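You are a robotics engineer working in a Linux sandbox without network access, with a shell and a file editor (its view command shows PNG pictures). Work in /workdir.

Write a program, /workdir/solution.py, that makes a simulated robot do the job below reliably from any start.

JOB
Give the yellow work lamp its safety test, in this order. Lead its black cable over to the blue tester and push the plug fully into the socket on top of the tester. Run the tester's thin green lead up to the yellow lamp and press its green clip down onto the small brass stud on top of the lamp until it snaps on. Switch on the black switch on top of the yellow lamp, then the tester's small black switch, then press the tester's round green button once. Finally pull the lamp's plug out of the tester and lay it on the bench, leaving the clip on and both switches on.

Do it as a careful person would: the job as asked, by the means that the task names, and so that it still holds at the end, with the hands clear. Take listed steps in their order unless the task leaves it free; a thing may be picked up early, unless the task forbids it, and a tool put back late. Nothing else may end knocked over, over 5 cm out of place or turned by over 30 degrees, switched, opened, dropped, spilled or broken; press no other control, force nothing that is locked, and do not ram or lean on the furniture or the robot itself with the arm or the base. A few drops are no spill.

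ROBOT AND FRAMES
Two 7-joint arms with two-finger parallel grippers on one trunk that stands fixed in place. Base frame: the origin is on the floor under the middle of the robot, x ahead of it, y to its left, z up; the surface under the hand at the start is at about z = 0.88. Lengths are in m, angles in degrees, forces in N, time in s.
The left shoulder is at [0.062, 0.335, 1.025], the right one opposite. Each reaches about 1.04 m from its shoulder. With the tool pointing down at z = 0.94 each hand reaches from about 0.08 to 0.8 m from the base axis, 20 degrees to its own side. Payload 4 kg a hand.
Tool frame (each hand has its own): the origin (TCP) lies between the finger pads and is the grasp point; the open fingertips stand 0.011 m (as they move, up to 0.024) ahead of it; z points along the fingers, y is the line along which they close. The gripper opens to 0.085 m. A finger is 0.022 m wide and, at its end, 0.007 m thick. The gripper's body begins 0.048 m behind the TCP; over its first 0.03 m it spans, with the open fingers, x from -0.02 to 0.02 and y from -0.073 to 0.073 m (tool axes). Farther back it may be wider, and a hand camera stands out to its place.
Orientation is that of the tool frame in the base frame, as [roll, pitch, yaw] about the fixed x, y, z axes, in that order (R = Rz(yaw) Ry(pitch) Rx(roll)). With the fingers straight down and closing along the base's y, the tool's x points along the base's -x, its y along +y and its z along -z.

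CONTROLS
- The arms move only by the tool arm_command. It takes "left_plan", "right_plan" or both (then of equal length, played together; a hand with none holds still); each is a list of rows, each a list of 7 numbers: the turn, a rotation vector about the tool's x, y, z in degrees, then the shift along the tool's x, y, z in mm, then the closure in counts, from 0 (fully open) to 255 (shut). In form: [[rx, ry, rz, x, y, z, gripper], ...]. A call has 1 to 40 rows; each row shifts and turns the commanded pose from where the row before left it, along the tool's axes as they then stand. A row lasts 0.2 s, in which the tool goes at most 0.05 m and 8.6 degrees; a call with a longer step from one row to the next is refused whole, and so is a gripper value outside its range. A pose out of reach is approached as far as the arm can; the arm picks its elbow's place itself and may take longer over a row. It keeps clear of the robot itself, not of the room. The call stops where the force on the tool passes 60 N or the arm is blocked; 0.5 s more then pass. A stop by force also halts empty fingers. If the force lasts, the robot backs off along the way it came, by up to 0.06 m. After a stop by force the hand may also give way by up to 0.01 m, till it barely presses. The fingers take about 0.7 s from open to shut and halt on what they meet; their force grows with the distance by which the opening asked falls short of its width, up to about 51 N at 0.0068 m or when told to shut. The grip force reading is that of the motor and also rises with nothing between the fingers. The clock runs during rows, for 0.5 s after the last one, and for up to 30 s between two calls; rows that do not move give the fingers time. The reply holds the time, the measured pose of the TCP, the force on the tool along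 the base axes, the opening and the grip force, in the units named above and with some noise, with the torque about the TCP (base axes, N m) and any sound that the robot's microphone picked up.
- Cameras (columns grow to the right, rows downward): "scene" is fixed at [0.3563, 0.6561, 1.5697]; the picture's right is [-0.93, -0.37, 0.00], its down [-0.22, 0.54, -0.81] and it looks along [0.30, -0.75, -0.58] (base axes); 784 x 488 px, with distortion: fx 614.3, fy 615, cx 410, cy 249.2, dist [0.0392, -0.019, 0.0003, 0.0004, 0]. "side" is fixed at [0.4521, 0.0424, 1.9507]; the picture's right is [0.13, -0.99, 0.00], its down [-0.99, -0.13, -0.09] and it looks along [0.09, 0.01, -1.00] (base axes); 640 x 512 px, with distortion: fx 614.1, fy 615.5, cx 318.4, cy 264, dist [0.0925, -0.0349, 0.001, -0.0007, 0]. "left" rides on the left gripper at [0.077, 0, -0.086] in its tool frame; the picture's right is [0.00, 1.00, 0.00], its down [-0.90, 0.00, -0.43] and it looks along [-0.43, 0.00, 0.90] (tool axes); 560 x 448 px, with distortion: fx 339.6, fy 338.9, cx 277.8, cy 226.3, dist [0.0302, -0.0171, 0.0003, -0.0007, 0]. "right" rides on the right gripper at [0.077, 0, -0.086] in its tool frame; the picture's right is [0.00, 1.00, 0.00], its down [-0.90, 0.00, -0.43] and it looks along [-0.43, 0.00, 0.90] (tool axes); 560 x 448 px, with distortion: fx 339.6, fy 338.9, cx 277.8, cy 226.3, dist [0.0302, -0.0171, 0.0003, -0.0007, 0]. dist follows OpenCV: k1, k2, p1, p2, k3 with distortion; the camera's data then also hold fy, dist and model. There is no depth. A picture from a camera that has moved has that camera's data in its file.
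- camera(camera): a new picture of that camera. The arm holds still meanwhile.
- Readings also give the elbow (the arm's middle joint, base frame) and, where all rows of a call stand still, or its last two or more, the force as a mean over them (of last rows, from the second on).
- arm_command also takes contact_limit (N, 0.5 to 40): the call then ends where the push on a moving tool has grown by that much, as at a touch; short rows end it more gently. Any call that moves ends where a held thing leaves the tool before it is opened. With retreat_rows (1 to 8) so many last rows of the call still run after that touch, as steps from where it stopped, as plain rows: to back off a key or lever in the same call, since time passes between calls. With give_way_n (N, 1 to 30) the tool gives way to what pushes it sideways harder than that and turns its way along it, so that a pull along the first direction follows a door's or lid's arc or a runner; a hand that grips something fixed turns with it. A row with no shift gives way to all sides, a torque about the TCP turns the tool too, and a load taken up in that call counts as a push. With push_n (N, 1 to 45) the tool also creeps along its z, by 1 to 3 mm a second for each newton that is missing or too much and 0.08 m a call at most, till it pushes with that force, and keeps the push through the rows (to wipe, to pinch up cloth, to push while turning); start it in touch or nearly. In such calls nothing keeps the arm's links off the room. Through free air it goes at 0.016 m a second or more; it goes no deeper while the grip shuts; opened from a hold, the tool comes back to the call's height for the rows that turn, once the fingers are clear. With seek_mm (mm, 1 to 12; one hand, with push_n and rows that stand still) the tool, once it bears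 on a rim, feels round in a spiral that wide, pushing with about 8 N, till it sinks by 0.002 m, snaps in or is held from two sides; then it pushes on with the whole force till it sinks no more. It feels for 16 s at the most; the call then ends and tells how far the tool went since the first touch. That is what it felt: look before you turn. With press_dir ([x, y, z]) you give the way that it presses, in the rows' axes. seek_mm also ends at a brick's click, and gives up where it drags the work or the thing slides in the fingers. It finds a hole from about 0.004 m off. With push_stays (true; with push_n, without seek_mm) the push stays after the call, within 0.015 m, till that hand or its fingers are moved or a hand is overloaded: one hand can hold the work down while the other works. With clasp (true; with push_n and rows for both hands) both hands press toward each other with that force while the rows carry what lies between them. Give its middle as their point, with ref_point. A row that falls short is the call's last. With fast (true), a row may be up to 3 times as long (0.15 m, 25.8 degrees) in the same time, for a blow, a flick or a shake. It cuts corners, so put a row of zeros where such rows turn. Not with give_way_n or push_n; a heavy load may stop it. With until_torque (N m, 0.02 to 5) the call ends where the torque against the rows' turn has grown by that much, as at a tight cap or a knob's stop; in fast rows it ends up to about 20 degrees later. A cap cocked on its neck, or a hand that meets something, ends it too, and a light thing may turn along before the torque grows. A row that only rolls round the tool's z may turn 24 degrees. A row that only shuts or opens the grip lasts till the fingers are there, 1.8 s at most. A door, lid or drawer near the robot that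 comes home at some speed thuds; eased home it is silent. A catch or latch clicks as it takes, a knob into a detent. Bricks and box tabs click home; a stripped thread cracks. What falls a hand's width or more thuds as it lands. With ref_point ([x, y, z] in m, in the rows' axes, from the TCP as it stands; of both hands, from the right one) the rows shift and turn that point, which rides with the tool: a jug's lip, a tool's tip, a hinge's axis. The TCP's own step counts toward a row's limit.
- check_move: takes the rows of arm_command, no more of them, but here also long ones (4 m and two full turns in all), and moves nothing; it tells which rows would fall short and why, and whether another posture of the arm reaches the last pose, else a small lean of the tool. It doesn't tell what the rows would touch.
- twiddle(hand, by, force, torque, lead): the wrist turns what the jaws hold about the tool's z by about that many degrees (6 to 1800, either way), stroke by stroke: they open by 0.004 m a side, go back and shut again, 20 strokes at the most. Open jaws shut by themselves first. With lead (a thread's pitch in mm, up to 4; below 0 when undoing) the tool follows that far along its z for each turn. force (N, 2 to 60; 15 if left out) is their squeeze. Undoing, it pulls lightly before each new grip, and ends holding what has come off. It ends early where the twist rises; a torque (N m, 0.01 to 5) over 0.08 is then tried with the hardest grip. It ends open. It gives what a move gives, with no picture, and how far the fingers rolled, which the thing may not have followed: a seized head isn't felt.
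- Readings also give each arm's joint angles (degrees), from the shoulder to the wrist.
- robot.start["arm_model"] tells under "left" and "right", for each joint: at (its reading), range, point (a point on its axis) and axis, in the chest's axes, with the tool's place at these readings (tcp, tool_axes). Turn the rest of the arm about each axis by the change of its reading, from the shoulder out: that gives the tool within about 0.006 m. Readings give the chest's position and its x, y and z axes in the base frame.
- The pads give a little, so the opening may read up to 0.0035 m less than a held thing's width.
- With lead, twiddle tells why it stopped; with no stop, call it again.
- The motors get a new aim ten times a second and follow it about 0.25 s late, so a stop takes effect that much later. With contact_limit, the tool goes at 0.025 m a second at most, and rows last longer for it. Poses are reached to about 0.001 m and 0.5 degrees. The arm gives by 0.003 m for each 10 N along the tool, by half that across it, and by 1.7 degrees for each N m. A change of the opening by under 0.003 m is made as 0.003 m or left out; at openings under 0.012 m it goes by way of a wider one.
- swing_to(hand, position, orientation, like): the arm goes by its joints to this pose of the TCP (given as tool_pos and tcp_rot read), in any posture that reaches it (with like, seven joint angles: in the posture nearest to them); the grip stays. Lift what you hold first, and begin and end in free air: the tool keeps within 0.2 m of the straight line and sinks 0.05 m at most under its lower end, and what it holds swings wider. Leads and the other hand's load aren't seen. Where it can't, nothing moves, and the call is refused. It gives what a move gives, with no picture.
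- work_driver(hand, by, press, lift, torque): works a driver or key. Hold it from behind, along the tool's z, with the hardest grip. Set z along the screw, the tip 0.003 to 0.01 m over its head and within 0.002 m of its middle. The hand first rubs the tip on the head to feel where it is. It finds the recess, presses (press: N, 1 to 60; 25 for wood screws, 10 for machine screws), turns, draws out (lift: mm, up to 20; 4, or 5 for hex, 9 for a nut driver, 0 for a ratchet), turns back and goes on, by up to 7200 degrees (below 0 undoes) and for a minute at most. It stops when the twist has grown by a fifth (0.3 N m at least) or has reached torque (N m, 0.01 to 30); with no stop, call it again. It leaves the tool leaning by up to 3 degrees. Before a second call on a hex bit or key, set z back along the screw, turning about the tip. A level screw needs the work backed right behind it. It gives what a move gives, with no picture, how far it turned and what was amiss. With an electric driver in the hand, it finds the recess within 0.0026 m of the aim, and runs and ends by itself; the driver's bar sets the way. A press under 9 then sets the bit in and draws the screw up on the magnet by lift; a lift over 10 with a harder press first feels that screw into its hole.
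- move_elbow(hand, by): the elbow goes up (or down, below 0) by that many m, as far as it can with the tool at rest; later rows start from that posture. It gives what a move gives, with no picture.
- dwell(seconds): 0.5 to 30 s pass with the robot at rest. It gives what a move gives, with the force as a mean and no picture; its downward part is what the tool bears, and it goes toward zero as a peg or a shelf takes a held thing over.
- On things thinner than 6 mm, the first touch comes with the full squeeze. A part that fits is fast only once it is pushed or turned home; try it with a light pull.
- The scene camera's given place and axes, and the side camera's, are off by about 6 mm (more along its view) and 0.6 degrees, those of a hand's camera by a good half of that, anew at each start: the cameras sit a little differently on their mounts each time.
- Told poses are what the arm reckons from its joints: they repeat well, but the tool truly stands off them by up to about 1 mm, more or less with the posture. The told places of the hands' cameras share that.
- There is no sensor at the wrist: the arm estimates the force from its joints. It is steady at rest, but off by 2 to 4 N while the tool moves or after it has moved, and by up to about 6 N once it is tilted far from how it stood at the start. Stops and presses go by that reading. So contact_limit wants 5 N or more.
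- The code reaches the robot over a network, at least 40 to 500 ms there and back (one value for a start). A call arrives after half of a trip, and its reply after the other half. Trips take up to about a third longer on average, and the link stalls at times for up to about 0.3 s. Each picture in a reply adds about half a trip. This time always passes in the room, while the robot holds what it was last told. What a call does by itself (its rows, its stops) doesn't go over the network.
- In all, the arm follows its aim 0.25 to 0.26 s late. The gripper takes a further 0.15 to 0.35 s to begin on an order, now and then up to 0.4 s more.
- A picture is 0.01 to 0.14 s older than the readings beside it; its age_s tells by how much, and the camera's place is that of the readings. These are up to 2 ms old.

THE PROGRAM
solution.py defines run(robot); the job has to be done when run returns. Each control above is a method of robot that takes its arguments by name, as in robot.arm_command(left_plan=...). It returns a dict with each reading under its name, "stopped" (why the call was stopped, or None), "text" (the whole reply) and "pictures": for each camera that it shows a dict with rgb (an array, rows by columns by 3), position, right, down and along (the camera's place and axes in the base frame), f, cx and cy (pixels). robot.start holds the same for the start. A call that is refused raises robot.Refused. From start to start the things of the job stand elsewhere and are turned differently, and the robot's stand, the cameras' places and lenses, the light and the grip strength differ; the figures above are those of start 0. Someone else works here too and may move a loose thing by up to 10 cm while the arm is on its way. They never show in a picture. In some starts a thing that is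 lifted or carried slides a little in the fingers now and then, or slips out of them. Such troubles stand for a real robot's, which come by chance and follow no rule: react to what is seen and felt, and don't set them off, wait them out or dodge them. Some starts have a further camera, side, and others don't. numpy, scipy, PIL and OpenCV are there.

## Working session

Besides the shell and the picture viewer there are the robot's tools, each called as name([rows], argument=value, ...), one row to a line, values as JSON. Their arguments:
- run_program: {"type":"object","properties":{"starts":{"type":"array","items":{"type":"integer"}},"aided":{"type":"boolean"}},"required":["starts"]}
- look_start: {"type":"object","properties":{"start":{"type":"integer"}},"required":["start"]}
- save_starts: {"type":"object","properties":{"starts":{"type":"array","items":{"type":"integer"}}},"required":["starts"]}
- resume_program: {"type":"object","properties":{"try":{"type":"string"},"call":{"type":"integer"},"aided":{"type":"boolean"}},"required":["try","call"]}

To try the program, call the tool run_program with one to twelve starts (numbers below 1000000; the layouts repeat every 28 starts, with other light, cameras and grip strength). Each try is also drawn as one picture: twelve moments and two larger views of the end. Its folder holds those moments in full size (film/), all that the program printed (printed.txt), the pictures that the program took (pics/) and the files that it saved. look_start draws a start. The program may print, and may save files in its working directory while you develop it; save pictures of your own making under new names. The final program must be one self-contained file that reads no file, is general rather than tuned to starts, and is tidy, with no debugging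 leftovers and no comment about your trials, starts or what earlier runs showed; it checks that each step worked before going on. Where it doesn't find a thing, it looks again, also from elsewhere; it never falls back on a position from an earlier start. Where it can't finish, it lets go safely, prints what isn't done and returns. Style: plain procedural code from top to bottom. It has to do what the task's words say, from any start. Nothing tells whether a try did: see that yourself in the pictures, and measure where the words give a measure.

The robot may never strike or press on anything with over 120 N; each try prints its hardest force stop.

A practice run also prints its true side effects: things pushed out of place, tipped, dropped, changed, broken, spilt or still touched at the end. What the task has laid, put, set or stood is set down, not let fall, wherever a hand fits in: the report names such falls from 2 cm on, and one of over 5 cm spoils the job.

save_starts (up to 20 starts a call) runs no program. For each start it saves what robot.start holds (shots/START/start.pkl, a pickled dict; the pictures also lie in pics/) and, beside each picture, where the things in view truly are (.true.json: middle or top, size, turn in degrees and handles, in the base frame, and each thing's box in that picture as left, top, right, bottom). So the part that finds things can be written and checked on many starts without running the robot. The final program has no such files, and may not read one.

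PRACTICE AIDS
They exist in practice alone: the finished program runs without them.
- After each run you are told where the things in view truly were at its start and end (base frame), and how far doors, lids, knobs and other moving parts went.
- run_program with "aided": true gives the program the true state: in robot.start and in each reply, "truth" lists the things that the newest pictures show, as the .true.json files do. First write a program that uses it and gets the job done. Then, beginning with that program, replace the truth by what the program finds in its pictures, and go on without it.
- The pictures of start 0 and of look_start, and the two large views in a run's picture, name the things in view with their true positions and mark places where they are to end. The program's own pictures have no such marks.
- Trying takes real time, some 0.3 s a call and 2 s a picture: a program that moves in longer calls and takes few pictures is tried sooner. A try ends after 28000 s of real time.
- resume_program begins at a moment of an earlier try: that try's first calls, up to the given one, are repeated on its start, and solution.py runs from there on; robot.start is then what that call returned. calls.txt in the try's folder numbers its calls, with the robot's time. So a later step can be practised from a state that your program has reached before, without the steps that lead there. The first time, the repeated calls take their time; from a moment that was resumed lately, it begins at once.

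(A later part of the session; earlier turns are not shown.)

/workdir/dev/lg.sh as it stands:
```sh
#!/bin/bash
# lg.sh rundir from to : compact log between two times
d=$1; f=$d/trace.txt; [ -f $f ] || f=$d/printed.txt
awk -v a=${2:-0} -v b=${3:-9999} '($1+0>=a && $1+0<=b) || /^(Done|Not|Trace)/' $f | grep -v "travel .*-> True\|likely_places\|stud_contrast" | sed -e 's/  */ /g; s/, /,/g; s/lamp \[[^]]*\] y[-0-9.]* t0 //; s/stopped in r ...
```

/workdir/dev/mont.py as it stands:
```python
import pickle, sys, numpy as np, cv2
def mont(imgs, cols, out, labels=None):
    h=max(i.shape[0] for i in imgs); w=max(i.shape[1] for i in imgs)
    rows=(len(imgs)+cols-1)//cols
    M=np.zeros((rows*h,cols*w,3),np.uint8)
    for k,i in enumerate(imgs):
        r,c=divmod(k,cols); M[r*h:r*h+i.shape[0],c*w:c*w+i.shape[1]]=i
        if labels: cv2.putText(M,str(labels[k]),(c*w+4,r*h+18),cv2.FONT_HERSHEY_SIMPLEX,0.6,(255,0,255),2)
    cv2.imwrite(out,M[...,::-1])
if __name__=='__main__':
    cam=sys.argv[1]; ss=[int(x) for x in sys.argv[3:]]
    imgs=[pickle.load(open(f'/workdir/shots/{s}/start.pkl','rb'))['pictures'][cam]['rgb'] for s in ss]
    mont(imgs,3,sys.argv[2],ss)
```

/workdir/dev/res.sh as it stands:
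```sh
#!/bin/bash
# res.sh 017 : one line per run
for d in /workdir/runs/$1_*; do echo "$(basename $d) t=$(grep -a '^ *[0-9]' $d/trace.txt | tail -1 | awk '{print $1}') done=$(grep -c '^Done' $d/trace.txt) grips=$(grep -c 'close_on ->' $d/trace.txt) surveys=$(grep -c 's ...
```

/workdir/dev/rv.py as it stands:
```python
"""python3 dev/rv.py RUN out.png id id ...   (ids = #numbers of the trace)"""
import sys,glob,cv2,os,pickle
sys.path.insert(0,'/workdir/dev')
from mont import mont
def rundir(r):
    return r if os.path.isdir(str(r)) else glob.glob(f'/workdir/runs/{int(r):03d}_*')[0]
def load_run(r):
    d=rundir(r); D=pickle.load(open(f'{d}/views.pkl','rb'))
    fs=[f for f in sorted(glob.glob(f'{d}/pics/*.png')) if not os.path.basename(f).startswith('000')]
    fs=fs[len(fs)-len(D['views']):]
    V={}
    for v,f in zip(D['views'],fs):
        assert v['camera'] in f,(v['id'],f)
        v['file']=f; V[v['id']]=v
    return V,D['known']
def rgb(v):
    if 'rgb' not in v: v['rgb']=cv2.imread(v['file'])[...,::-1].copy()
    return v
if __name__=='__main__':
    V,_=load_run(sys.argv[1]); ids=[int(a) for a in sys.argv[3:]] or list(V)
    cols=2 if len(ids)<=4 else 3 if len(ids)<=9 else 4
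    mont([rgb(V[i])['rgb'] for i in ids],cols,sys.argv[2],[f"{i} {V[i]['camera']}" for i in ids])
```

```bash
cd /workdir; dev/res.sh 017; W=175 dev/lg.sh runs/017_start19 245 283 | grep -v "^Done"
```

```text
017_start10 t=349.3 done=8 grips=3 surveys=1 levers=2 stops=0 
017_start11 t=342.1 done=8 grips=4 surveys=2 levers=2 stops=1 
017_start12 t=259.2 done=8 grips=3 surveys=1 levers=2 stops=0 
017_start14 t=241.4 done=8 grips=3 surveys=1 levers=2 stops=0 
017_start16 t=499.9 done=8 grips=7 surveys=5 levers=2 stops=2 
017_start19 t=282.9 done=8 grips=3 surveys=1 levers=2 stops=1 
017_start20 t=1007.0 done=1 grips=6 surveys=16 levers=0 stops=0 
017_start22 t=461.4 done=8 grips=6 surveys=4 levers=2 stops=0 
017_start24 t=241.9 done=8 grips=3 surveys=1 levers=2 stops=0 
017_start25 t=256.3 done=8 grips=3 surveys=1 levers=2 stops=0 
017_start4 t=465.8 done=2 grips=7 surveys=6 levers=0 stops=0 
017_start7 t=321.6 done=8 grips=3 surveys=1 levers=2 stops=1 
 248.9 #117 arm_c R 14 [696.8,-85.9,942.9] [179.8,-8.5,44.8] q [34,55,46,47,-42,82,42] F [-0.3,0.6,0] w 0.036 
 250.8 #118 move_ R 0 [697.2,-86.5,942.9] [179.8,-8.5,44.7] q [27,52,21,46,-21,77,34] F [-2,0.2,-2] w 0.036 
 253.5 #119 arm_c R 17 {'contact_limit': 6} [697.6,-86,924.5] [179.8,-8.4,44.7] q [27,52,21,48,-21,74,34] F [-1.2,0.2,0.6] w 0.036 ['STOP 10 (right hand)
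 254.9 #120 arm_c R 1 [697.6,-86.1,924.6] [179.8,-8.4,44.8] q [27,52,21,48,-21,74,34] F [-0.9,0.2,0.3] w 0.0576 
 256.9 #121 arm_c R 6 [692.6,-91.5,983.7] [179.8,-8.4,44.8] q [26,50,21,42,-20,82,33] F [-1.6,0.3,-2.4] w 0.0576 
 256.9 lay_down -> True
 258.7 #122 arm_c R 4 [668.2,-114.4,1004.1] [-180,-20.1,44.8] q [24,36,18,68,-24,62,42] F [1,0.4,-0.6] w 0.0852 
 258.7 #123 pic right plug [0.651,-0.072,0.954] y-158.0 t68 clip [0.691,0.035,1.071] y-115.0 t0
 261.8 #124 arm_c R 7 [677.2,-164.6,970.1] [-179.9,-50.2,74.8] q [-17,45,-19,77,-44,57,103] F [1.6,0.6,-1.3] w 0.0852 
 261.8 ELBOW OFF 0.031 predicted [-11,44,-9,77,-51,61,107]
 261.8 #125 pic right plug [0.657,-0.133,0.929] y-173.0 t85 clip [0.691,0.035,1.071] y-115.0 t0
 261.8 pose_in (v123,v125) plug [0.66,-0.165,0.96] -> ([[657,-162.1,966.2] [54.1,-16.5,-87.8]],0.237) cpu 0.9
 261.8 pose_in (v123,v125) plug [0.725,-0.015,0.96] -> ([[731.3,6.2,940.7] [40,-0.2,-138.1]],0.185) cpu 0.8
 261.8 pose_in (v123,v125) plug [0.655,-0.135,0.911] -> ([[650.4,-141.4,933.3] [5.3,17,-179.3]],0.197) cpu 0.9
 261.8 socket_is_filled (v123,v125) -> False
 261.8 unplug -> True cpu 5.1
 261.8 still_set
 268.1 #126 arm_c R 9 [506.8,-76.9,1073.2] [179.9,-20,74.8] q [13,19,-9,82,-14,68,57] F [1.8,0.1,1] w 0.0852 
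 268.1 #127 pic right plug [0.616,-0.077,0.957] y-144.0 t45 clip [0.691,0.035,1.071] y-115.0 t0
 272.4 #128 arm_c R 13 [418.4,-361.3,1268.8] [-179.6,-35.1,0] q [-7,-16,2,89,-5,72,9] F [-0.8,-0.3,0.3] w 0.0852 
 272.4 check_lamp left
 276.4 #129 arm_c L 13 [659.5,60.6,1155.2] [-180,-30.2,0.3] q [31,29,-1,55,17,70,-34] F [0.5,1.5,2.5] w 0.0223 
 276.4 #130 pic left plug [0.616,-0.077,0.957] y-144.0 t45 clip [0.691,0.035,1.071] y-115.0 t0
 276.4 fit (v130) [[720.2,59.7,880] [-0,-0,-135.3]] -> ([[721.7,60.7,880] [-0,-0,-139.7]],0.938)
 276.4 check_lamp -> v130
 276.4 fit (v130) [[691.2,34.8,1071] [-0,-0,-114.4]] (12,8,5..5) -> ([[691.1,35.1,1070.8] [-0.4,0.5,-114.6]],0.944)
 276.4 clip_is_on v130 -> True
 276.4 fit (v130) [[721.7,60.7,1051] [30,-0,-139.7]] (4,2) -> ([[721.7,60.7,1051] [30,-0,-139.7]],0.000)
 276.4 fit (v130) [[721.7,60.7,1051] [-30,-0,-139.7]] (4,2) -> ([[721.9,60.9,1051] [-29.8,-0,-139.7]],0.985)
 276.4 switch_is_on v130 [[721.7,60.7,1051] [-0,-0,-139.7]] -> True
 276.4 fit (v127) [[518.9,-33.8,940.5] [30,-0.1,-90]] (4,2) -> ([[518.9,-33.8,940.5] [30,-0.1,-90]],0.000)
 276.4 fit (v127) [[518.9,-33.8,940.5] [-30,-0.1,-90]] (4,2) -> ([[518.9,-34.2,940.6] [-30.1,0.1,-90.1]],0.887)
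 276.4 switch_is_on v127 [[518.9,-33.8,940.5] [0,-0.1,-90]] -> True
 276.4 still_set -> True cpu 1.4
 280.8 #131 arm_c L 13 [421.3,361.1,1270] [179.9,-35.1,0.2] q [16,-17,15,89,5,72,0] F [0.7,2.4,3.6] w 0.0223 
 282.9 #132 swing L 0 [420.4,359.8,1269.7] [-180,-35.1,0.2] q [-7,-16,2,89,-5,73,8] F [-2,1,2.3] w 0.0223 
```

```bash
cd /workdir; W=175 dev/lg.sh runs/017_start19 228 246 | grep -v "^Done" | grep -v arm_c; python3 dev/rv.py runs/017_start19 /tmp/a.png 4 123 125 127 2>&1 | tail -1; ls runs/017_start19/film
```

```text
 229.1 #107 swing R 0 [536.9,-193.5,1055.9] [179.7,-9.9,-0.1] q [28,19,15,83,-2,69,-14] F [-1.2,0.8,-0.4] w 0.0581 
 231.0 #108 swing R 0 [537.1,-193.7,1055.2] [179.7,-9.9,-0.1] q [43,21,36,83,-11,70,-7] F [-2.2,0,-0.1] w 0.0581 
 232.6 #109 swing R 0 [537.5,-193.3,1055.6] [179.7,-9.9,-0.1] q [51,23,50,83,-17,72,-1] F [-1.2,0.2,-0.9] w 0.0581 
 234.3 #110 swing R 0 [536.6,-193.2,1055.4] [179.7,-9.9,-0.1] q [60,29,67,84,-27,75,8] F [0.2,-0.8,0.2] w 0.0581 
 234.3 swing_elbow_in -> None
 234.3 close_on right plug [[0,2.2,12.5] [180,-10,-90]] 0.036
 234.3 #111 pic right plug [0.55,-0.195,0.979] y90.0 t0 clip [0.691,0.035,1.071] y-115.0 t0
 234.3 socket_is_filled (v111) -> True
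 239.9 close_on -> True
 239.9 take_hold -> right cpu 1.2
 239.9 pull_plug right
 244.4 pull_plug -> True
 244.4 #116 pic right plug [0.552,-0.193,1.034] y90.0 t1 clip [0.691,0.035,1.071] y-115.0 t0
 244.4 check_hold right plug (v116)
 244.4 fit (v116) [[547.3,-193.2,1056.2] [179.9,-9.9,-0.2]] (10,6,3..4) -> ([[548.4,-192.5,1056] [-179.9,-11.3,0.1]],0.465)
 244.4 fit (v116) [[547.3,-193.2,1056.2] [179.9,-9.9,-0.2]] -> ([[548.1,-192.5,1056.2] [-179.9,-12.9,0.2]],0.475)
 244.4 check_hold -> None
 244.4 lay_down right plug
 244.4 best_goal right plug G -> [[698.9,-83.9,910.6] [0,0,135]]
00_0s.png
01_19s.png
02_41s.png
03_53s.png
04_72s.png
05_93s.png
06_121s.png
07_151s.png
08_184s.png
09_209s.png
10_249s.png
11_283s.png
```

View /workdir/runs/017_start19/film.png

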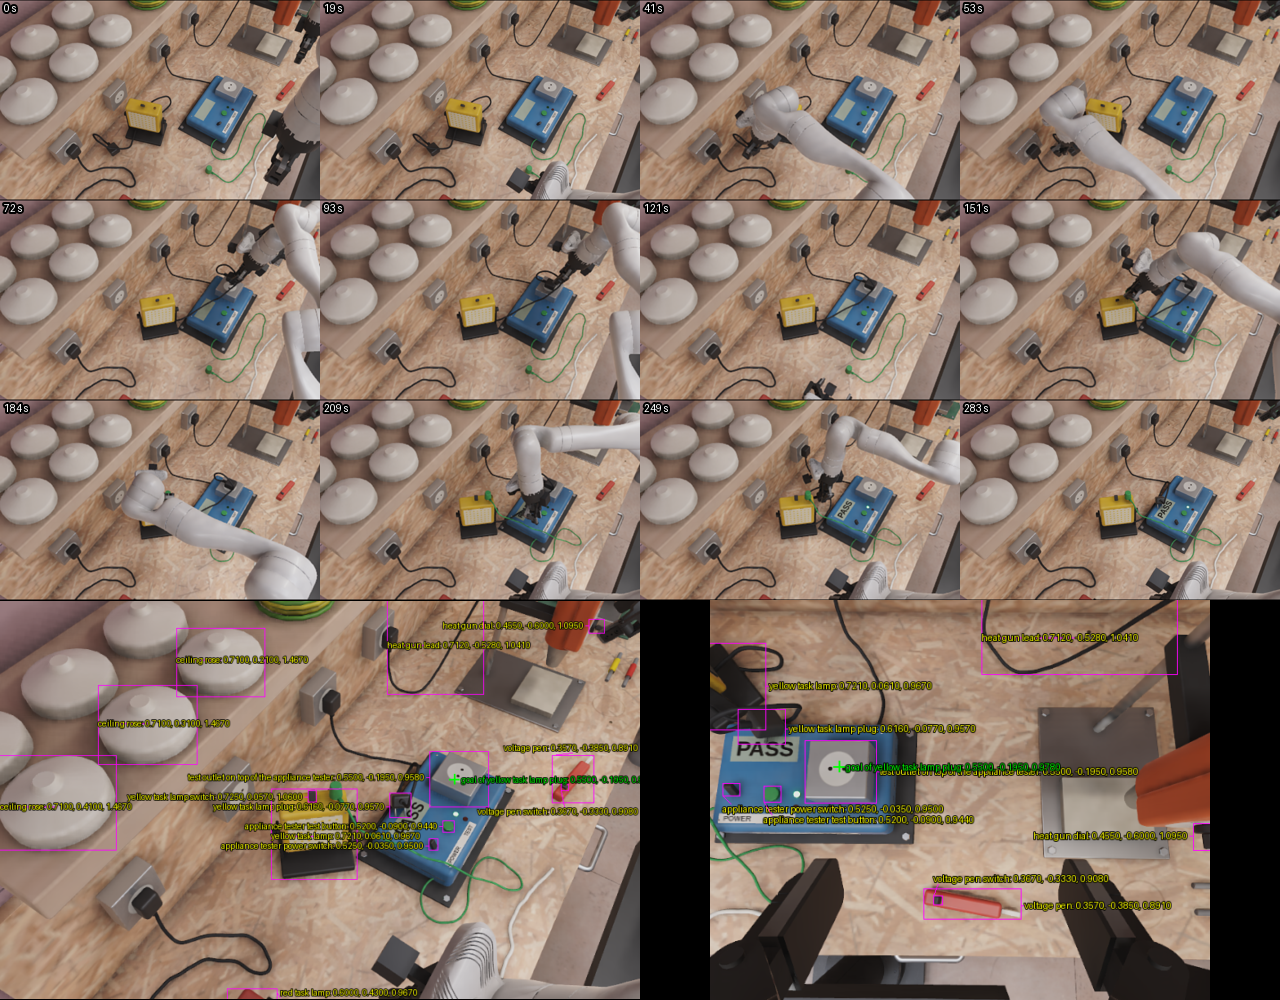

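```bash
cd /workdir; ls; ls dev dev/parts; wc -l dev/parts/*
```

```text
__pycache__
dev
pics
runs
shots
solution.py
start0
dev:
base.py
build.sh
dbg.py
ed.py
geo.py
grips.py
lg.sh
lib.py
model0.py
mont.py
off.py
parts
parts_013
parts_016
pm.py
res.sh
rv.py
summ.py
t_ik.py
trace.py
x_collect.py
x_mech.py
x_pull.py
x_tog.py

dev/parts:
00_head.py
10_geometry.py
20_arm.py
30_room.py
40_motion.py
50_camera.py
55_vision.py
60_find.py
70_carry.py
80_steps.py
99_run.py
   66 dev/parts/00_head.py
   97 dev/parts/10_geometry.py
   94 dev/parts/20_arm.py
  120 dev/parts/30_room.py
  221 dev/parts/40_motion.py
   80 dev/parts/50_camera.py
  185 dev/parts/55_vision.py
  323 dev/parts/60_find.py
  251 dev/parts/70_carry.py
  304 dev/parts/80_steps.py
   61 dev/parts/99_run.py
 1802 total
```

```bash
cd /workdir; cat dev/parts/00_head.py dev/parts/10_geometry.py dev/parts/20_arm.py dev/parts/30_room.py dev/parts/40_motion.py
```

```text
"""Safety test of the yellow work lamp, for a robot with two arms.

All lengths are in metres, angles in degrees and forces in newtons. Poses are 4 x 4 matrices in the base frame.
"""
import itertools
import math

import cv2
import numpy as np
from scipy.optimize import least_squares
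from scipy.spatial.distance import cdist
from scipy.spatial.transform import Rotation

HANDS = ("left", "right")
UP = np.array([0.0, 0.0, 1.0])
BENCH_Z = 0.88
OPEN = 0.085
WRIST_TO_TCP = 0.3095
CAMERA_PLACE = np.array([0.077, 0.0, -0.086])
CAMERA_SIGHT = np.array([-0.34, 0.0, 0.94])

# The tester's frame lies on the bench under its socket; the tester is bolted to the bench.
BENCH_TOP = ((-0.25, -0.45, -0.1), (0.335, 0.7, 0.4))
FIXTURES = {
    "tester": ((-0.082, -0.062, 0.0), (0.082, 0.202, 0.061)),
    "plate": ((-0.1, -0.08, 0.0), (0.1, 0.222, 0.008)),
    "socket": ((-0.043, -0.043, 0.0), (0.043, 0.043, 0.097)),
    "tester switch": ((-0.05, 0.15, 0.0), (-0.01, 0.17, 0.082)),
    "button": ((-0.043, 0.092, 0.0), (-0.017, 0.118, 0.07)),
    "wall": ((0.335, -2.0, 0.0), (0.6, 1.0, 1.0)),
    "shelf": ((0.104, -2.0, 0.537), (0.6, 0.72, 0.8)),
    "free outlet": ((0.295, 0.247, 0.112), (0.4, 0.343, 0.208)),
    "tester's outlet": ((0.265, -0.025, 0.09), (0.4, 0.075, 0.208)),
    "lamp's outlet": ((0.265, 0.515, 0.09), (0.4, 0.615, 0.208)),
    "heat gun": ((-0.125, -0.48, 0.0), (0.2, -0.345, 0.37)),
    "heat gun's lead": ((0.15, -0.42, 0.0), (0.4, -0.165, 0.26)),
}

# A lamp's frame lies on the bench under its middle; x points to the stud, y to its back.
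LAMP_PARTS = {
    "head": ((-0.061, -0.026, 0.0), (0.061, 0.026, 0.17)),
    "yoke": ((-0.08, -0.016, 0.0), (0.08, 0.016, 0.135)),
    "foot": ((-0.07, -0.052, 0.0), (0.07, 0.052, 0.014)),
    "switch": ((-0.008, -0.016, 0.17), (0.008, 0.016, 0.193)),
}

# The plug's frame lies in the middle of its body; the pins point along -z and the cable leaves along -y.
PLUG_HALF = np.array([0.0177, 0.0197, 0.0134])
PIN_TIPS = np.array([[-0.0095, 0, -0.031], [0.0095, 0, -0.031]])

# Places in the frames of the tester and of the lamp.
SOCKET = np.array([0.0, 0.0, 0.097])
PLUG_HOME = np.array([0.0, 0.0, 0.109])
BUTTON = np.array([-0.03, 0.105, 0.068])
DISPLAY = np.array([0.04, 0.125, 0.062])
TESTER_PIVOT = np.array([-0.03, 0.16, 0.061])
LEAD_START = np.array([-0.05, 0.21, 0.03])
LAMP_PIVOT = np.array([0.0, 0.0, 0.171])
STUD = np.array([0.04, 0.0, 0.172])
CLIP_HOME = np.array([0.04, 0.0, 0.191])

# Poses of the left hand for a look over the whole bench (position, heading, tilt); the right hand mirrors them.
SURVEY = (((0.45, 0.23, 1.19), 80, 15), ((0.45, 0.2, 1.21), 0, 10),
          ((0.5, 0.19, 1.25), -30, 35), ((0.45, 0.25, 1.27), -10, 52))

known = {}


# ---------------------------------------------------------------- geometry

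def unit(vector):
    vector = np.asarray(vector, float)
    return vector / np.maximum(np.linalg.norm(vector, axis=-1, keepdims=True), 1e-12)


def wrapped(degrees):
    return (degrees + 180.0) % 360.0 - 180.0


def bearing(vector):
    """Compass angle of a vector's horizontal part, in degrees."""
    return np.degrees(np.arctan2(vector[..., 1], vector[..., 0]))


def level(degrees):
    """The horizontal unit vector with this bearing."""
    return np.array([math.cos(math.radians(degrees)), math.sin(math.radians(degrees)), 0.0])


def angle_between(first, second):
    return np.degrees(np.arccos(np.clip(np.sum(unit(first) * unit(second), axis=-1), -1, 1)))


def turn(axis, degrees):
    return Rotation.from_rotvec(unit(axis) * math.radians(degrees)).as_matrix()


def frame(rotation=np.eye(3), position=(0, 0, 0)):
    pose = np.eye(4)
    pose[:3, :3] = rotation
    pose[:3, 3] = position
    return pose


def small_move(six):
    """The pose made of a shift (m) and a rotation vector (rad)."""
    return frame(Rotation.from_rotvec(six[3:]).as_matrix(), six[:3])


def shifted(pose, by):
    return frame(position=by) @ pose


def backed(pose, distance):
    """A tool pose drawn back along its fingers."""
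    return pose @ frame(position=(0, 0, -distance))


def placed(pose, points):
    return np.asarray(points, float) @ pose[:3, :3].T + pose[:3, 3]


def inverse(pose):
    return frame(pose[:3, :3].T, -pose[:3, :3].T @ pose[:3, 3])


def turn_between(first, second):
    trace = np.sum(first[..., :3, :3] * second[..., :3, :3], axis=(-2, -1))
    return np.degrees(np.arccos(np.clip((trace - 1) / 2, -1, 1)))


def distance_between(first, second):
    return np.linalg.norm(first[..., :3, 3] - second[..., :3, 3], axis=-1)


def tool_pose(position, heading, tilt, roll=0.0):
    """Fingers leaning by tilt toward heading; with no roll the camera is on the upper side."""
    down = np.diag([1.0, -1.0, -1.0])
    return frame(turn(UP, heading) @ turn([0, 1, 0], -tilt) @ down @ turn(UP, roll), position)


def between(first, second, shares):
    """Poses on the straight way from first to second; both may be stacks of poses."""
    first, second = np.broadcast_arrays(first, second)
    spin = Rotation.from_matrix(np.swapaxes(first[..., :3, :3], -1, -2) @ second[..., :3, :3]).as_rotvec()
    poses = []
    for share in shares:
        pose = first + share * (second - first)
        pose[..., :3, :3] = first[..., :3, :3] @ Rotation.from_rotvec(spin * share).as_matrix()
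        poses.append(pose)
    return poses


def box(pose, low, high):
    """An obstacle: a box between two corners given in the axes of pose."""
    low, high = np.array(low, float), np.array(high, float)
    return inverse(pose @ frame(position=(low + high) / 2)), (high - low) / 2


def box_distance(obstacle, points):
    to_box, half = obstacle
    beyond = np.abs(placed(to_box, points)) - half
    return np.linalg.norm(np.maximum(beyond, 0), axis=-1) + np.minimum(beyond.max(axis=-1), 0)


# ---------------------------------------------------------------- model of the arms

def arm_chain(hand, angles):
    """Tool poses, joint points and joint axes for a stack of joint angles."""
    model = known["model"][hand]
    count = len(angles)
    rotation, origin = np.tile(np.eye(3), (count, 1, 1)), np.tile(known["chest"], (count, 1))
    points, axes = np.empty((count, 7, 3)), np.empty((count, 7, 3))
    for joint in range(7):
        point, axis = np.array(model["point"][joint]), unit(model["axis"][joint])
        points[:, joint], axes[:, joint] = rotation @ point + origin, rotation @ axis
        angle = np.radians(angles[:, joint] - model["at"][joint])[:, None, None]
        skew = np.cross(np.eye(3), axis)
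        rotation = rotation @ (np.eye(3) + np.sin(angle) * skew + (1 - np.cos(angle)) * (skew @ skew))
        origin = points[:, joint] - rotation @ point
    tool = np.tile(np.eye(4), (count, 1, 1))
    tool[:, :3, :3] = rotation @ unit(model["tool_axes"]).T
    tool[:, :3, 3] = rotation @ model["tcp"] + origin
    return tool, points, axes


def jacobian(tool, points, axes):
    return np.concatenate([np.cross(axes, tool[:, None, :3, 3] - points), axes], axis=2).transpose(0, 2, 1)


def pose_error(tool, goal):
    spin = goal[:, :3, :3] @ tool[:, :3, :3].transpose(0, 2, 1)
    return np.hstack([goal[:, :3, 3] - tool[:, :3, 3], Rotation.from_matrix(spin).as_rotvec()])


def step_joints(hand, angles, goal, rounds):
    """Joint angles nearer to the goal poses by the least joint motion, as the arm chooses them."""
    for _ in range(rounds):
        tool, points, axes = arm_chain(hand, angles)
        slope = jacobian(tool, points, axes)
        pull = np.linalg.solve(slope @ slope.transpose(0, 2, 1) + 1e-4 * np.eye(6), pose_error(tool, goal)[..., None])
        change = np.degrees(slope.transpose(0, 2, 1) @ pull)[..., 0]
        angles = angles + change / np.maximum(1, np.abs(change).max(axis=1, keepdims=True) / 25)
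    return angles


def elbow_up(hand, goal):
    """Joint angles for a stack of tool poses, with the elbow above the line from shoulder to wrist."""
    _, points, _ = arm_chain(hand, np.zeros((1, 7)))
    upper, fore = np.linalg.norm(points[0, 3] - points[0, 1]), np.linalg.norm(points[0, 5] - points[0, 3])
    line = goal[:, :3, 3] - WRIST_TO_TCP * goal[:, :3, 2] - points[0, 1]
    span = np.clip(np.linalg.norm(line, axis=1), 0.2, upper + fore - 0.004)
    angles = np.zeros((len(goal), 7))
    angles[:, 0] = -bearing(line) if hand == "left" else bearing(line)
    angles[:, 1] = angle_between(line, UP) - np.degrees(np.arccos((upper**2 + span**2 - fore**2) / (2 * upper * span)))
    angles[:, 3] = 180 - np.degrees(np.arccos((upper**2 + fore**2 - span**2) / (2 * upper * fore)))
    angles[:, 5] = 45.0
    for _ in range(12):
        tool, points, axes = arm_chain(hand, angles)
        wrist = axes[:, 4:].transpose(0, 2, 1)
        normal = wrist.transpose(0, 2, 1) @ wrist + 0.02 * np.eye(3)
        change = np.degrees(np.linalg.solve(normal, wrist.transpose(0, 2, 1) @ pose_error(tool, goal)[:, 3:, None]))
        angles[:, 4:] += np.clip(change[..., 0], -35, 35)
    return step_joints(hand, angles, goal, 5)


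def elbow_aside(points):
    """How far the elbow stands off the upright plane through shoulder and wrist."""
    return np.abs(np.sum((points[:, 3] - points[:, 1]) * unit(np.cross(points[:, 5] - points[:, 1], UP)), axis=1))


def tip_reach(width):
    """How far the fingertips stand ahead of the TCP at this opening."""
    return 0.024 - 0.013 * (width / OPEN) ** 2.3


def hand_balls(width):
    """Balls (x, y, z, radius) in the tool frame that cover the hand at this opening."""
    tip, half = tip_reach(width), width / 2
    finger = [(x, half + 0.004, tip - back, 0.004) for x in (-0.007, 0.007) for back in (0.004, 0.016, 0.03)]
    finger += [(0, half + 0.013, tip - 0.036, 0.014), (0, 0.5 * half + 0.028, tip - 0.058, 0.02),
               (0, 0.25 * half + 0.042, -0.07, 0.021), (0.06, 0.027, -0.172, 0.034), (-0.048, 0.01, -0.1, 0.021)]
    body = [(0, 0, -0.075, 0.032), (0, 0, -0.11, 0.042), (0.083, 0, -0.098, 0.025), (-0.048, 0, -0.125, 0.027)]
    body += [(0, 0, z, 0.048) for z in (-0.15, -0.19, -0.23, -0.27)]
    return np.array(finger + [(x, -y, z, radius) for x, y, z, radius in finger] + body)


def arm_balls(tool, points, width, load=None):
    """Centres and radii of balls that cover hand, load and arm, for stacks of postures."""
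    balls = hand_balls(width) if load is None else np.vstack([hand_balls(width), load])
    centres = [balls[:, :3] @ tool[:, :3, :3].transpose(0, 2, 1) + tool[:, None, :3, 3]]
    radii = [balls[:, 3]]
    for first, last, sizes in ((1, 3, (0.055, 0.05, 0.05, 0.05, 0.055, 0.07)), (3, 5, (0.06, 0.047, 0.045, 0.05, 0.06))):
        share = np.linspace(0, 1, len(sizes) + 1)[1:, None]
        centres.append(points[:, None, first] * (1 - share) + points[:, None, last] * share)
        radii.append(sizes)
    return np.concatenate(centres, axis=1), np.concatenate(radii)


# ---------------------------------------------------------------- what the arms must keep off

def named_boxes():
    """Boxes round the furniture and round the things found so far, with some room to spare."""
    boxes = {"bench": box(frame(), (0.24, -2, 0.7), (1.2, 0.7, BENCH_Z)),
             "trunk": box(frame(), (-0.2, -0.42, 0.7), (0.17, 0.42, 0.9))}
    if "tester" in known:
        for name, (low, high) in FIXTURES.items():
            boxes[name] = box(known["tester"], low, high)
    for name in ("lamp", "other lamp"):
        if name in known:
            spare = 0.0 if name == "lamp" else 0.012
            for part, (low, high) in LAMP_PARTS.items():
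                boxes[f"{name} {part}"] = box(known[name], np.array(low) - spare, np.array(high) + spare)
    if "clip" in known:
        boxes["clip"] = box(known["clip"], (-0.0115, -0.0115, -0.017), (0.0115, 0.0115, 0.018))
    if "plug" in known:
        boxes["plug"] = box(known["plug"], -PLUG_HALF - 0.002, PLUG_HALF + 0.002)
    return boxes


def obstacles(leave_out=()):
    return [obstacle for name, obstacle in named_boxes().items() if name not in leave_out]


def boxes_of(*words):
    return [obstacle for name, obstacle in named_boxes().items() if name.endswith(words)]


def room_at(points, boxes):
    return np.min([box_distance(obstacle, points) for obstacle in boxes], axis=0)


def clearance(hand, angles, width, load=None, leave_out=()):
    """Least room between the arm and anything else for a stack of postures; negative past a joint's limit."""
    tool, points, _ = arm_chain(hand, angles)
    centres, radii = arm_balls(tool, points, width, load)
    room = (room_at(centres, obstacles(leave_out)) - radii).min(axis=1)
    if "other arm" not in leave_out:
        other = other_hand(hand)
        other_tool, other_points, _ = arm_chain(other, joints(other)[None])
        other_centres, other_radii = arm_balls(other_tool, other_points, OPEN)
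        big = other_radii > 0.012
        gaps = cdist(centres.reshape(-1, 3), other_centres[0, big]) - other_radii[big]
        room = np.minimum(room, (gaps.min(axis=1).reshape(len(angles), -1) - radii).min(axis=1) - 0.025)
    limits = np.array(known["model"][hand]["range"]) + [3, -3]
    limits[3, 0] = 16.0
    outside = ((angles < limits[:, 0]) | (angles > limits[:, 1])).any(axis=1)
    return np.where(outside, -1.0, room)


def awkwardness(hand, poses, width, load=None, leave_out=()):
    """A cost for each of these tool poses with the elbow up; infinite where it is blocked or out of reach."""
    cost = np.full(len(poses), np.inf)
    wrist = poses[:, :3, 3] - WRIST_TO_TCP * poses[:, :3, 2]
    near = np.flatnonzero((np.linalg.norm(wrist - shoulder(hand), axis=1) < 0.725) & (poses[:, 2, 2] < 0.3))
    if len(near):
        angles = elbow_up(hand, poses[near])
        room = clearance(hand, angles, width, load, leave_out)
        fine = np.abs(pose_error(arm_chain(hand, angles)[0], poses[near])).max(axis=1) < 0.001
        fine &= (np.abs(angles[:, 5]) > 12) & (room > 0.001)
        strains = [1 - room / 0.025, 1.5 - angles[:, 3] / 35, angles[:, 3] / 15 - 7.3, np.abs(angles[:, 4]) / 50 - 0.7,
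                   np.minimum(1.8 - angles[:, 5] / 22, 1.9), np.abs(angles[:, 6]) / 50 - 2]
        cost[near[fine]] = (np.maximum(strains, 0) ** 2).sum(axis=0)[fine]
    return cost


def effort(hand, poses):
    """A cost for the leverage that an upright push or pull at these tool poses has on shoulder and wrist."""
    reach = np.linalg.norm(poses[:, :2, 3] - shoulder(hand)[:2], axis=1)
    return (reach / 0.6) ** 4 + 4 * (1 - poses[:, 2, 2] ** 2) ** 2


def trace(hand, routes, width, load=None, leave_out=()):
    """Plays routes (lists of poses from the present one on) on the model; gives a cost each, infinite if blocked."""
    routes = np.asarray(routes)
    angles = np.tile(joints(hand), (len(routes), 1))
    first = arm_chain(hand, angles[:1])[0][0]
    least = min(0.001, clearance(hand, angles[:1], width, load, leave_out)[0] - 0.001)
    cost, alive, behind = np.zeros(len(routes)), np.arange(len(routes)), np.tile(first, (len(routes), 1, 1))
    for leg in range(routes.shape[1]):
        error = pose_error(behind, routes[:, leg])
        length = np.linalg.norm(error[:, :3], axis=1) + 0.15 * np.linalg.norm(error[:, 3:], axis=1)
        steps = int(length[alive].max() / 0.02) + 1
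        for goal in between(behind, routes[:, leg], np.arange(1, steps + 1) / steps):
            moved = step_joints(hand, angles[alive], goal[alive], 3)
            room = clearance(hand, moved, width, load, leave_out)
            tool, points, _ = arm_chain(hand, moved)
            fine = np.abs(pose_error(tool, goal[alive])).max(axis=1) < 0.002
            swing = np.abs(moved - angles[alive]).max(axis=1)
            cramped = np.clip(1 - room / 0.04, 0, 1) ** 2 + np.clip(1 - moved[:, 3] / 30, 0, 1)
            cramped += np.clip(1 - np.abs(moved[:, 5]) / 25, 0, 1) + (elbow_aside(points) / 0.25) ** 2
            cost[alive] += length[alive] / steps * (1 + 6 * cramped) + 0.002 * swing
            angles[alive] = moved
            alive = alive[fine & (room > least) & (swing < 25)]
            if not len(alive):
                return np.full(len(routes), np.inf)
        behind = routes[:, leg]
    return np.where(np.isin(np.arange(len(routes)), alive), cost, np.inf)


def detours(hand, goal, count, spread):
    """Routes to goal over two poses on the way, scattered round the straight way and round the joints' way."""
    start, random = aim(hand), known["random"]
    shares = np.array([[1 / 3], [2 / 3]])
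    by_joints = arm_chain(hand, joints(hand) * (1 - shares) + elbow_up(hand, goal[None]) * shares)[0]
    ways = [np.array(between(start, goal, shares[:, 0])), by_joints]
    routes = [[*way, goal] for way in ways]
    for index in range(count):
        size = spread * random.uniform(0.15, 1)
        common = random.normal(0, 0.08, 3) + [-0.03, 0, 0.08]
        vias = []
        for via, end in zip(ways[index % 2], (start, goal)):
            near_end = via[:3, 3] + random.uniform(0, 1) * (end[:3, 3] - via[:3, 3])
            spin = Rotation.from_rotvec(size * random.normal(0, 0.25, 3)).as_matrix()
            vias.append(frame(spin @ via[:3, :3], near_end + size * (common + random.normal(0, 0.04, 3))))
        routes.append([*vias, goal])
    return np.array(routes)


# ---------------------------------------------------------------- moving the arms

def other_hand(hand):
    return HANDS[hand == "left"]


def shoulder(hand):
    return np.array(known["model"][hand]["point"][1]) + known["chest"]


def joints(hand):
    return np.array(known["reading"][f"{hand}_joint angles"], float)


def measured(hand):
    reading = known["reading"]
    rotation = Rotation.from_euler("xyz", reading[f"{hand}_tcp_rot"], degrees=True).as_matrix()
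    return frame(rotation, reading[f"{hand}_tool_pos"])


def aim(hand):
    """The pose that the hand was last told to take."""
    return known["aim"][hand]


def force(hand):
    return np.array(known["reading"][f"{hand}_wrist_force"], float)


def opening(hand):
    return known["reading"][f"{hand}_width"]


def call(control, **arguments):
    """Uses one of the robot's controls and keeps the readings and the sounds of its reply."""
    reply = getattr(known["robot"], control)(**arguments)
    known["sounds"] += [line for line in reply["text"].splitlines() if line.startswith("heard")]
    if control != "camera":
        known["reading"] = reply
    return reply


def listen():
    known["sounds"] = []


def heard(sound):
    """Whether there was such a sound since listening began."""
    return any(sound in line for line in known["sounds"])


def plan_of(hand, rows):
    return {f"{hand}_plan": [[float(value) for value in row] + [known["closure"][hand]] for row in rows]}


def send(hand, rows, **options):
    """Plays rows on one hand; tells whether they ran to their end."""
    for first in range(0, len(rows), 40):
        call("arm_command", **plan_of(hand, rows[first:first + 40]), **options)
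        if known["reading"]["stopped"] or "push_n" in options:
            known["aim"][hand] = measured(hand)
            return not known["reading"]["stopped"]
    return True


def rows_along(start, poses, pace):
    rows = []
    for goal in poses:
        shift = goal[:3, 3] - start[:3, 3]
        spin = Rotation.from_matrix(start[:3, :3].T @ goal[:3, :3]).as_rotvec(degrees=True)
        count = int(max(np.linalg.norm(shift) / pace, np.linalg.norm(spin) / min(8.0, 300 * pace))) + 1
        for pose in between(start, goal, np.arange(count) / count):
            rows.append(np.r_[spin / count, 1000 * pose[:3, :3].T @ shift / count])
        start = goal
    return rows


def move(hand, *poses, pace=0.035, **options):
    """Straight moves through these poses, at pace metres a row; tells whether nothing stopped them."""
    rows = rows_along(aim(hand), poses, pace)
    known["aim"][hand] = poses[-1]
    return send(hand, rows + [np.zeros(6)], **options)


def move_both(goals):
    """Straight moves of both hands at once, well above the bench."""
    rows = {hand: rows_along(aim(hand), [goals[hand]], 0.04) for hand in HANDS}
    count = max(map(len, rows.values())) + 1
    plans = [plan_of(hand, rows[hand] + [np.zeros(6)] * (count - len(rows[hand]))) for hand in HANDS]
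    call("arm_command", **plans[0], **plans[1])
    known["aim"] = {hand: measured(hand) if known["reading"]["stopped"] else goals[hand] for hand in HANDS}


def off_aim(hand):
    return distance_between(aim(hand), measured(hand)) > 0.003 or turn_between(aim(hand), measured(hand)) > 1.5


def forget_strain(hand):
    """In free air: lets the arm catch up with its aim, or else makes the aim agree with the arm."""
    if off_aim(hand):
        send(hand, [np.zeros(6)] * 3)
    if off_aim(hand):
        known["aim"][hand] = measured(hand)


def settle_at(hand, goal, pace=0.015):
    """Moves to a pose in free air and takes out what the arm misses it by."""
    move(hand, goal, pace=pace)
    for _ in range(2):
        if distance_between(goal, measured(hand)) < 0.0009 and turn_between(goal, measured(hand)) < 0.9:
            break
        move(hand, between(aim(hand), aim(hand) @ inverse(measured(hand)) @ goal, [0.75])[0])


def want_fingers(hand, width):
    """Sets the opening that the next rows ask for."""
    known["closure"][hand] = int(np.clip(round(255 * (1 - width / OPEN)), 0, 255))


def set_fingers(hand, width):
    want_fingers(hand, width)
    send(hand, [np.zeros(6)])


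def press(hand, push, rows=7, **options):
    """Pushes straight down with this force."""
    down = -aim(hand)[2, :3]
    send(hand, [np.zeros(6)] * rows, push_n=push, press_dir=down.tolist(), **options)


def press_till_snap(hand, pushes):
    """Presses harder and harder till something snaps in, then eases off; tells whether it did."""
    for push in pushes:
        if not heard("snap"):
            press(hand, push)
    if not heard("snap") and force(hand)[2] > 38:
        send(hand, [np.r_[0, 0, 0, -aim(hand)[2, :3]]] * 5 + [np.zeros(6)] * 2)
    press(hand, 2, rows=5)
    return heard("snap")


def raise_elbow(hand):
    ideal = arm_chain(hand, elbow_up(hand, aim(hand)[None]))[1][0, 3]
    elbow = np.array(known["reading"][f"{hand}_elbow"])
    if np.linalg.norm(ideal - elbow) > 0.06 and ideal[2] - elbow[2] > 0.005:
        try:
            call("move_elbow", hand=hand, by=float(ideal[2] - elbow[2]))
        except known["robot"].Refused:
            return


def travel(hand, goal, load=None, leave_out=(), pace=0.04, extra_cost=None):
    """Takes the hand to a pose by a way that is clear of everything known; tells whether it got there."""
    forget_strain(hand)
    width = max(opening(hand), OPEN * (1 - known["closure"][hand] / 255))
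    for count, spread in ((40, 0.7), (200, 1.3), (400, 1.8)):
        routes = detours(hand, goal, count, spread)
        cost = trace(hand, routes, width, load, leave_out)
        if extra_cost:
            cost = cost + [extra_cost(route) for route in routes]
        if np.isfinite(cost.min()):
            if not move(hand, *routes[np.argmin(cost)], pace=pace):
                return False
            raise_elbow(hand)
            forget_strain(hand)
            if 0.003 < distance_between(goal, aim(hand)) < 0.03:
                move(hand, goal, pace=0.01)
            return distance_between(goal, measured(hand)) < 0.008
    return False


def mirrored(hand, position, heading, tilt):
    """A pose of the left hand, or its mirror image for the right one."""
    side = 1 if hand == "left" else -1
    return tool_pose(np.array(position) * [1, side, 1], side * heading, tilt)


def rest_pose(hand):
    return mirrored(hand, (0.42, 0.36, 1.27), 0, 35)


def swing(hand, goal, angles):
    """Takes the hand to a pose by its joints, in the posture nearest to these angles, if the arm can."""
    orientation = Rotation.from_matrix(goal[:3, :3]).as_euler("xyz", degrees=True)
    try:
        call("swing_to", hand=hand, position=goal[:3, 3].tolist(), orientation=orientation.tolist(), like=angles.tolist())
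    except known["robot"].Refused:
        return
    known["aim"][hand] = measured(hand) if known["reading"]["stopped"] else goal


def swing_to_rest(hand):
    """Swings a hand that is well above the bench to its rest, in the posture with the elbow up."""
    swing(hand, rest_pose(hand), elbow_up(hand, rest_pose(hand)[None])[0])
    forget_strain(hand)


def swing_elbow_in(hand):
    """Swings the elbow inward with the tool at rest; that shares an upward pull out among the shoulder's joints."""
    goal, angles = aim(hand), joints(hand)[None]
    upright = elbow_up(hand, goal[None])[0]
    for _ in range(6):
        for _ in range(4):
            free = np.linalg.svd(jacobian(*arm_chain(hand, angles))[0])[2][-1]
            angles = step_joints(hand, angles + 6 * np.sign(free[0]) * free, goal[None], 2)
        if joints(hand)[0] - upright[0] > 41 or clearance(hand, angles, opening(hand))[0] < 0.005:
            break
        swing(hand, goal, angles[0])
    forget_strain(hand)


def park(hand):
    """Takes an empty hand back to its rest."""
    goal = rest_pose(hand)
    if (distance_between(aim(hand), goal) > 0.01 or turn_between(aim(hand), goal) > 3) and not travel(hand, goal):
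        return False
    if np.abs(joints(hand) - elbow_up(hand, goal[None])[0]).max() > 20:
        swing_to_rest(hand)
    return True
```

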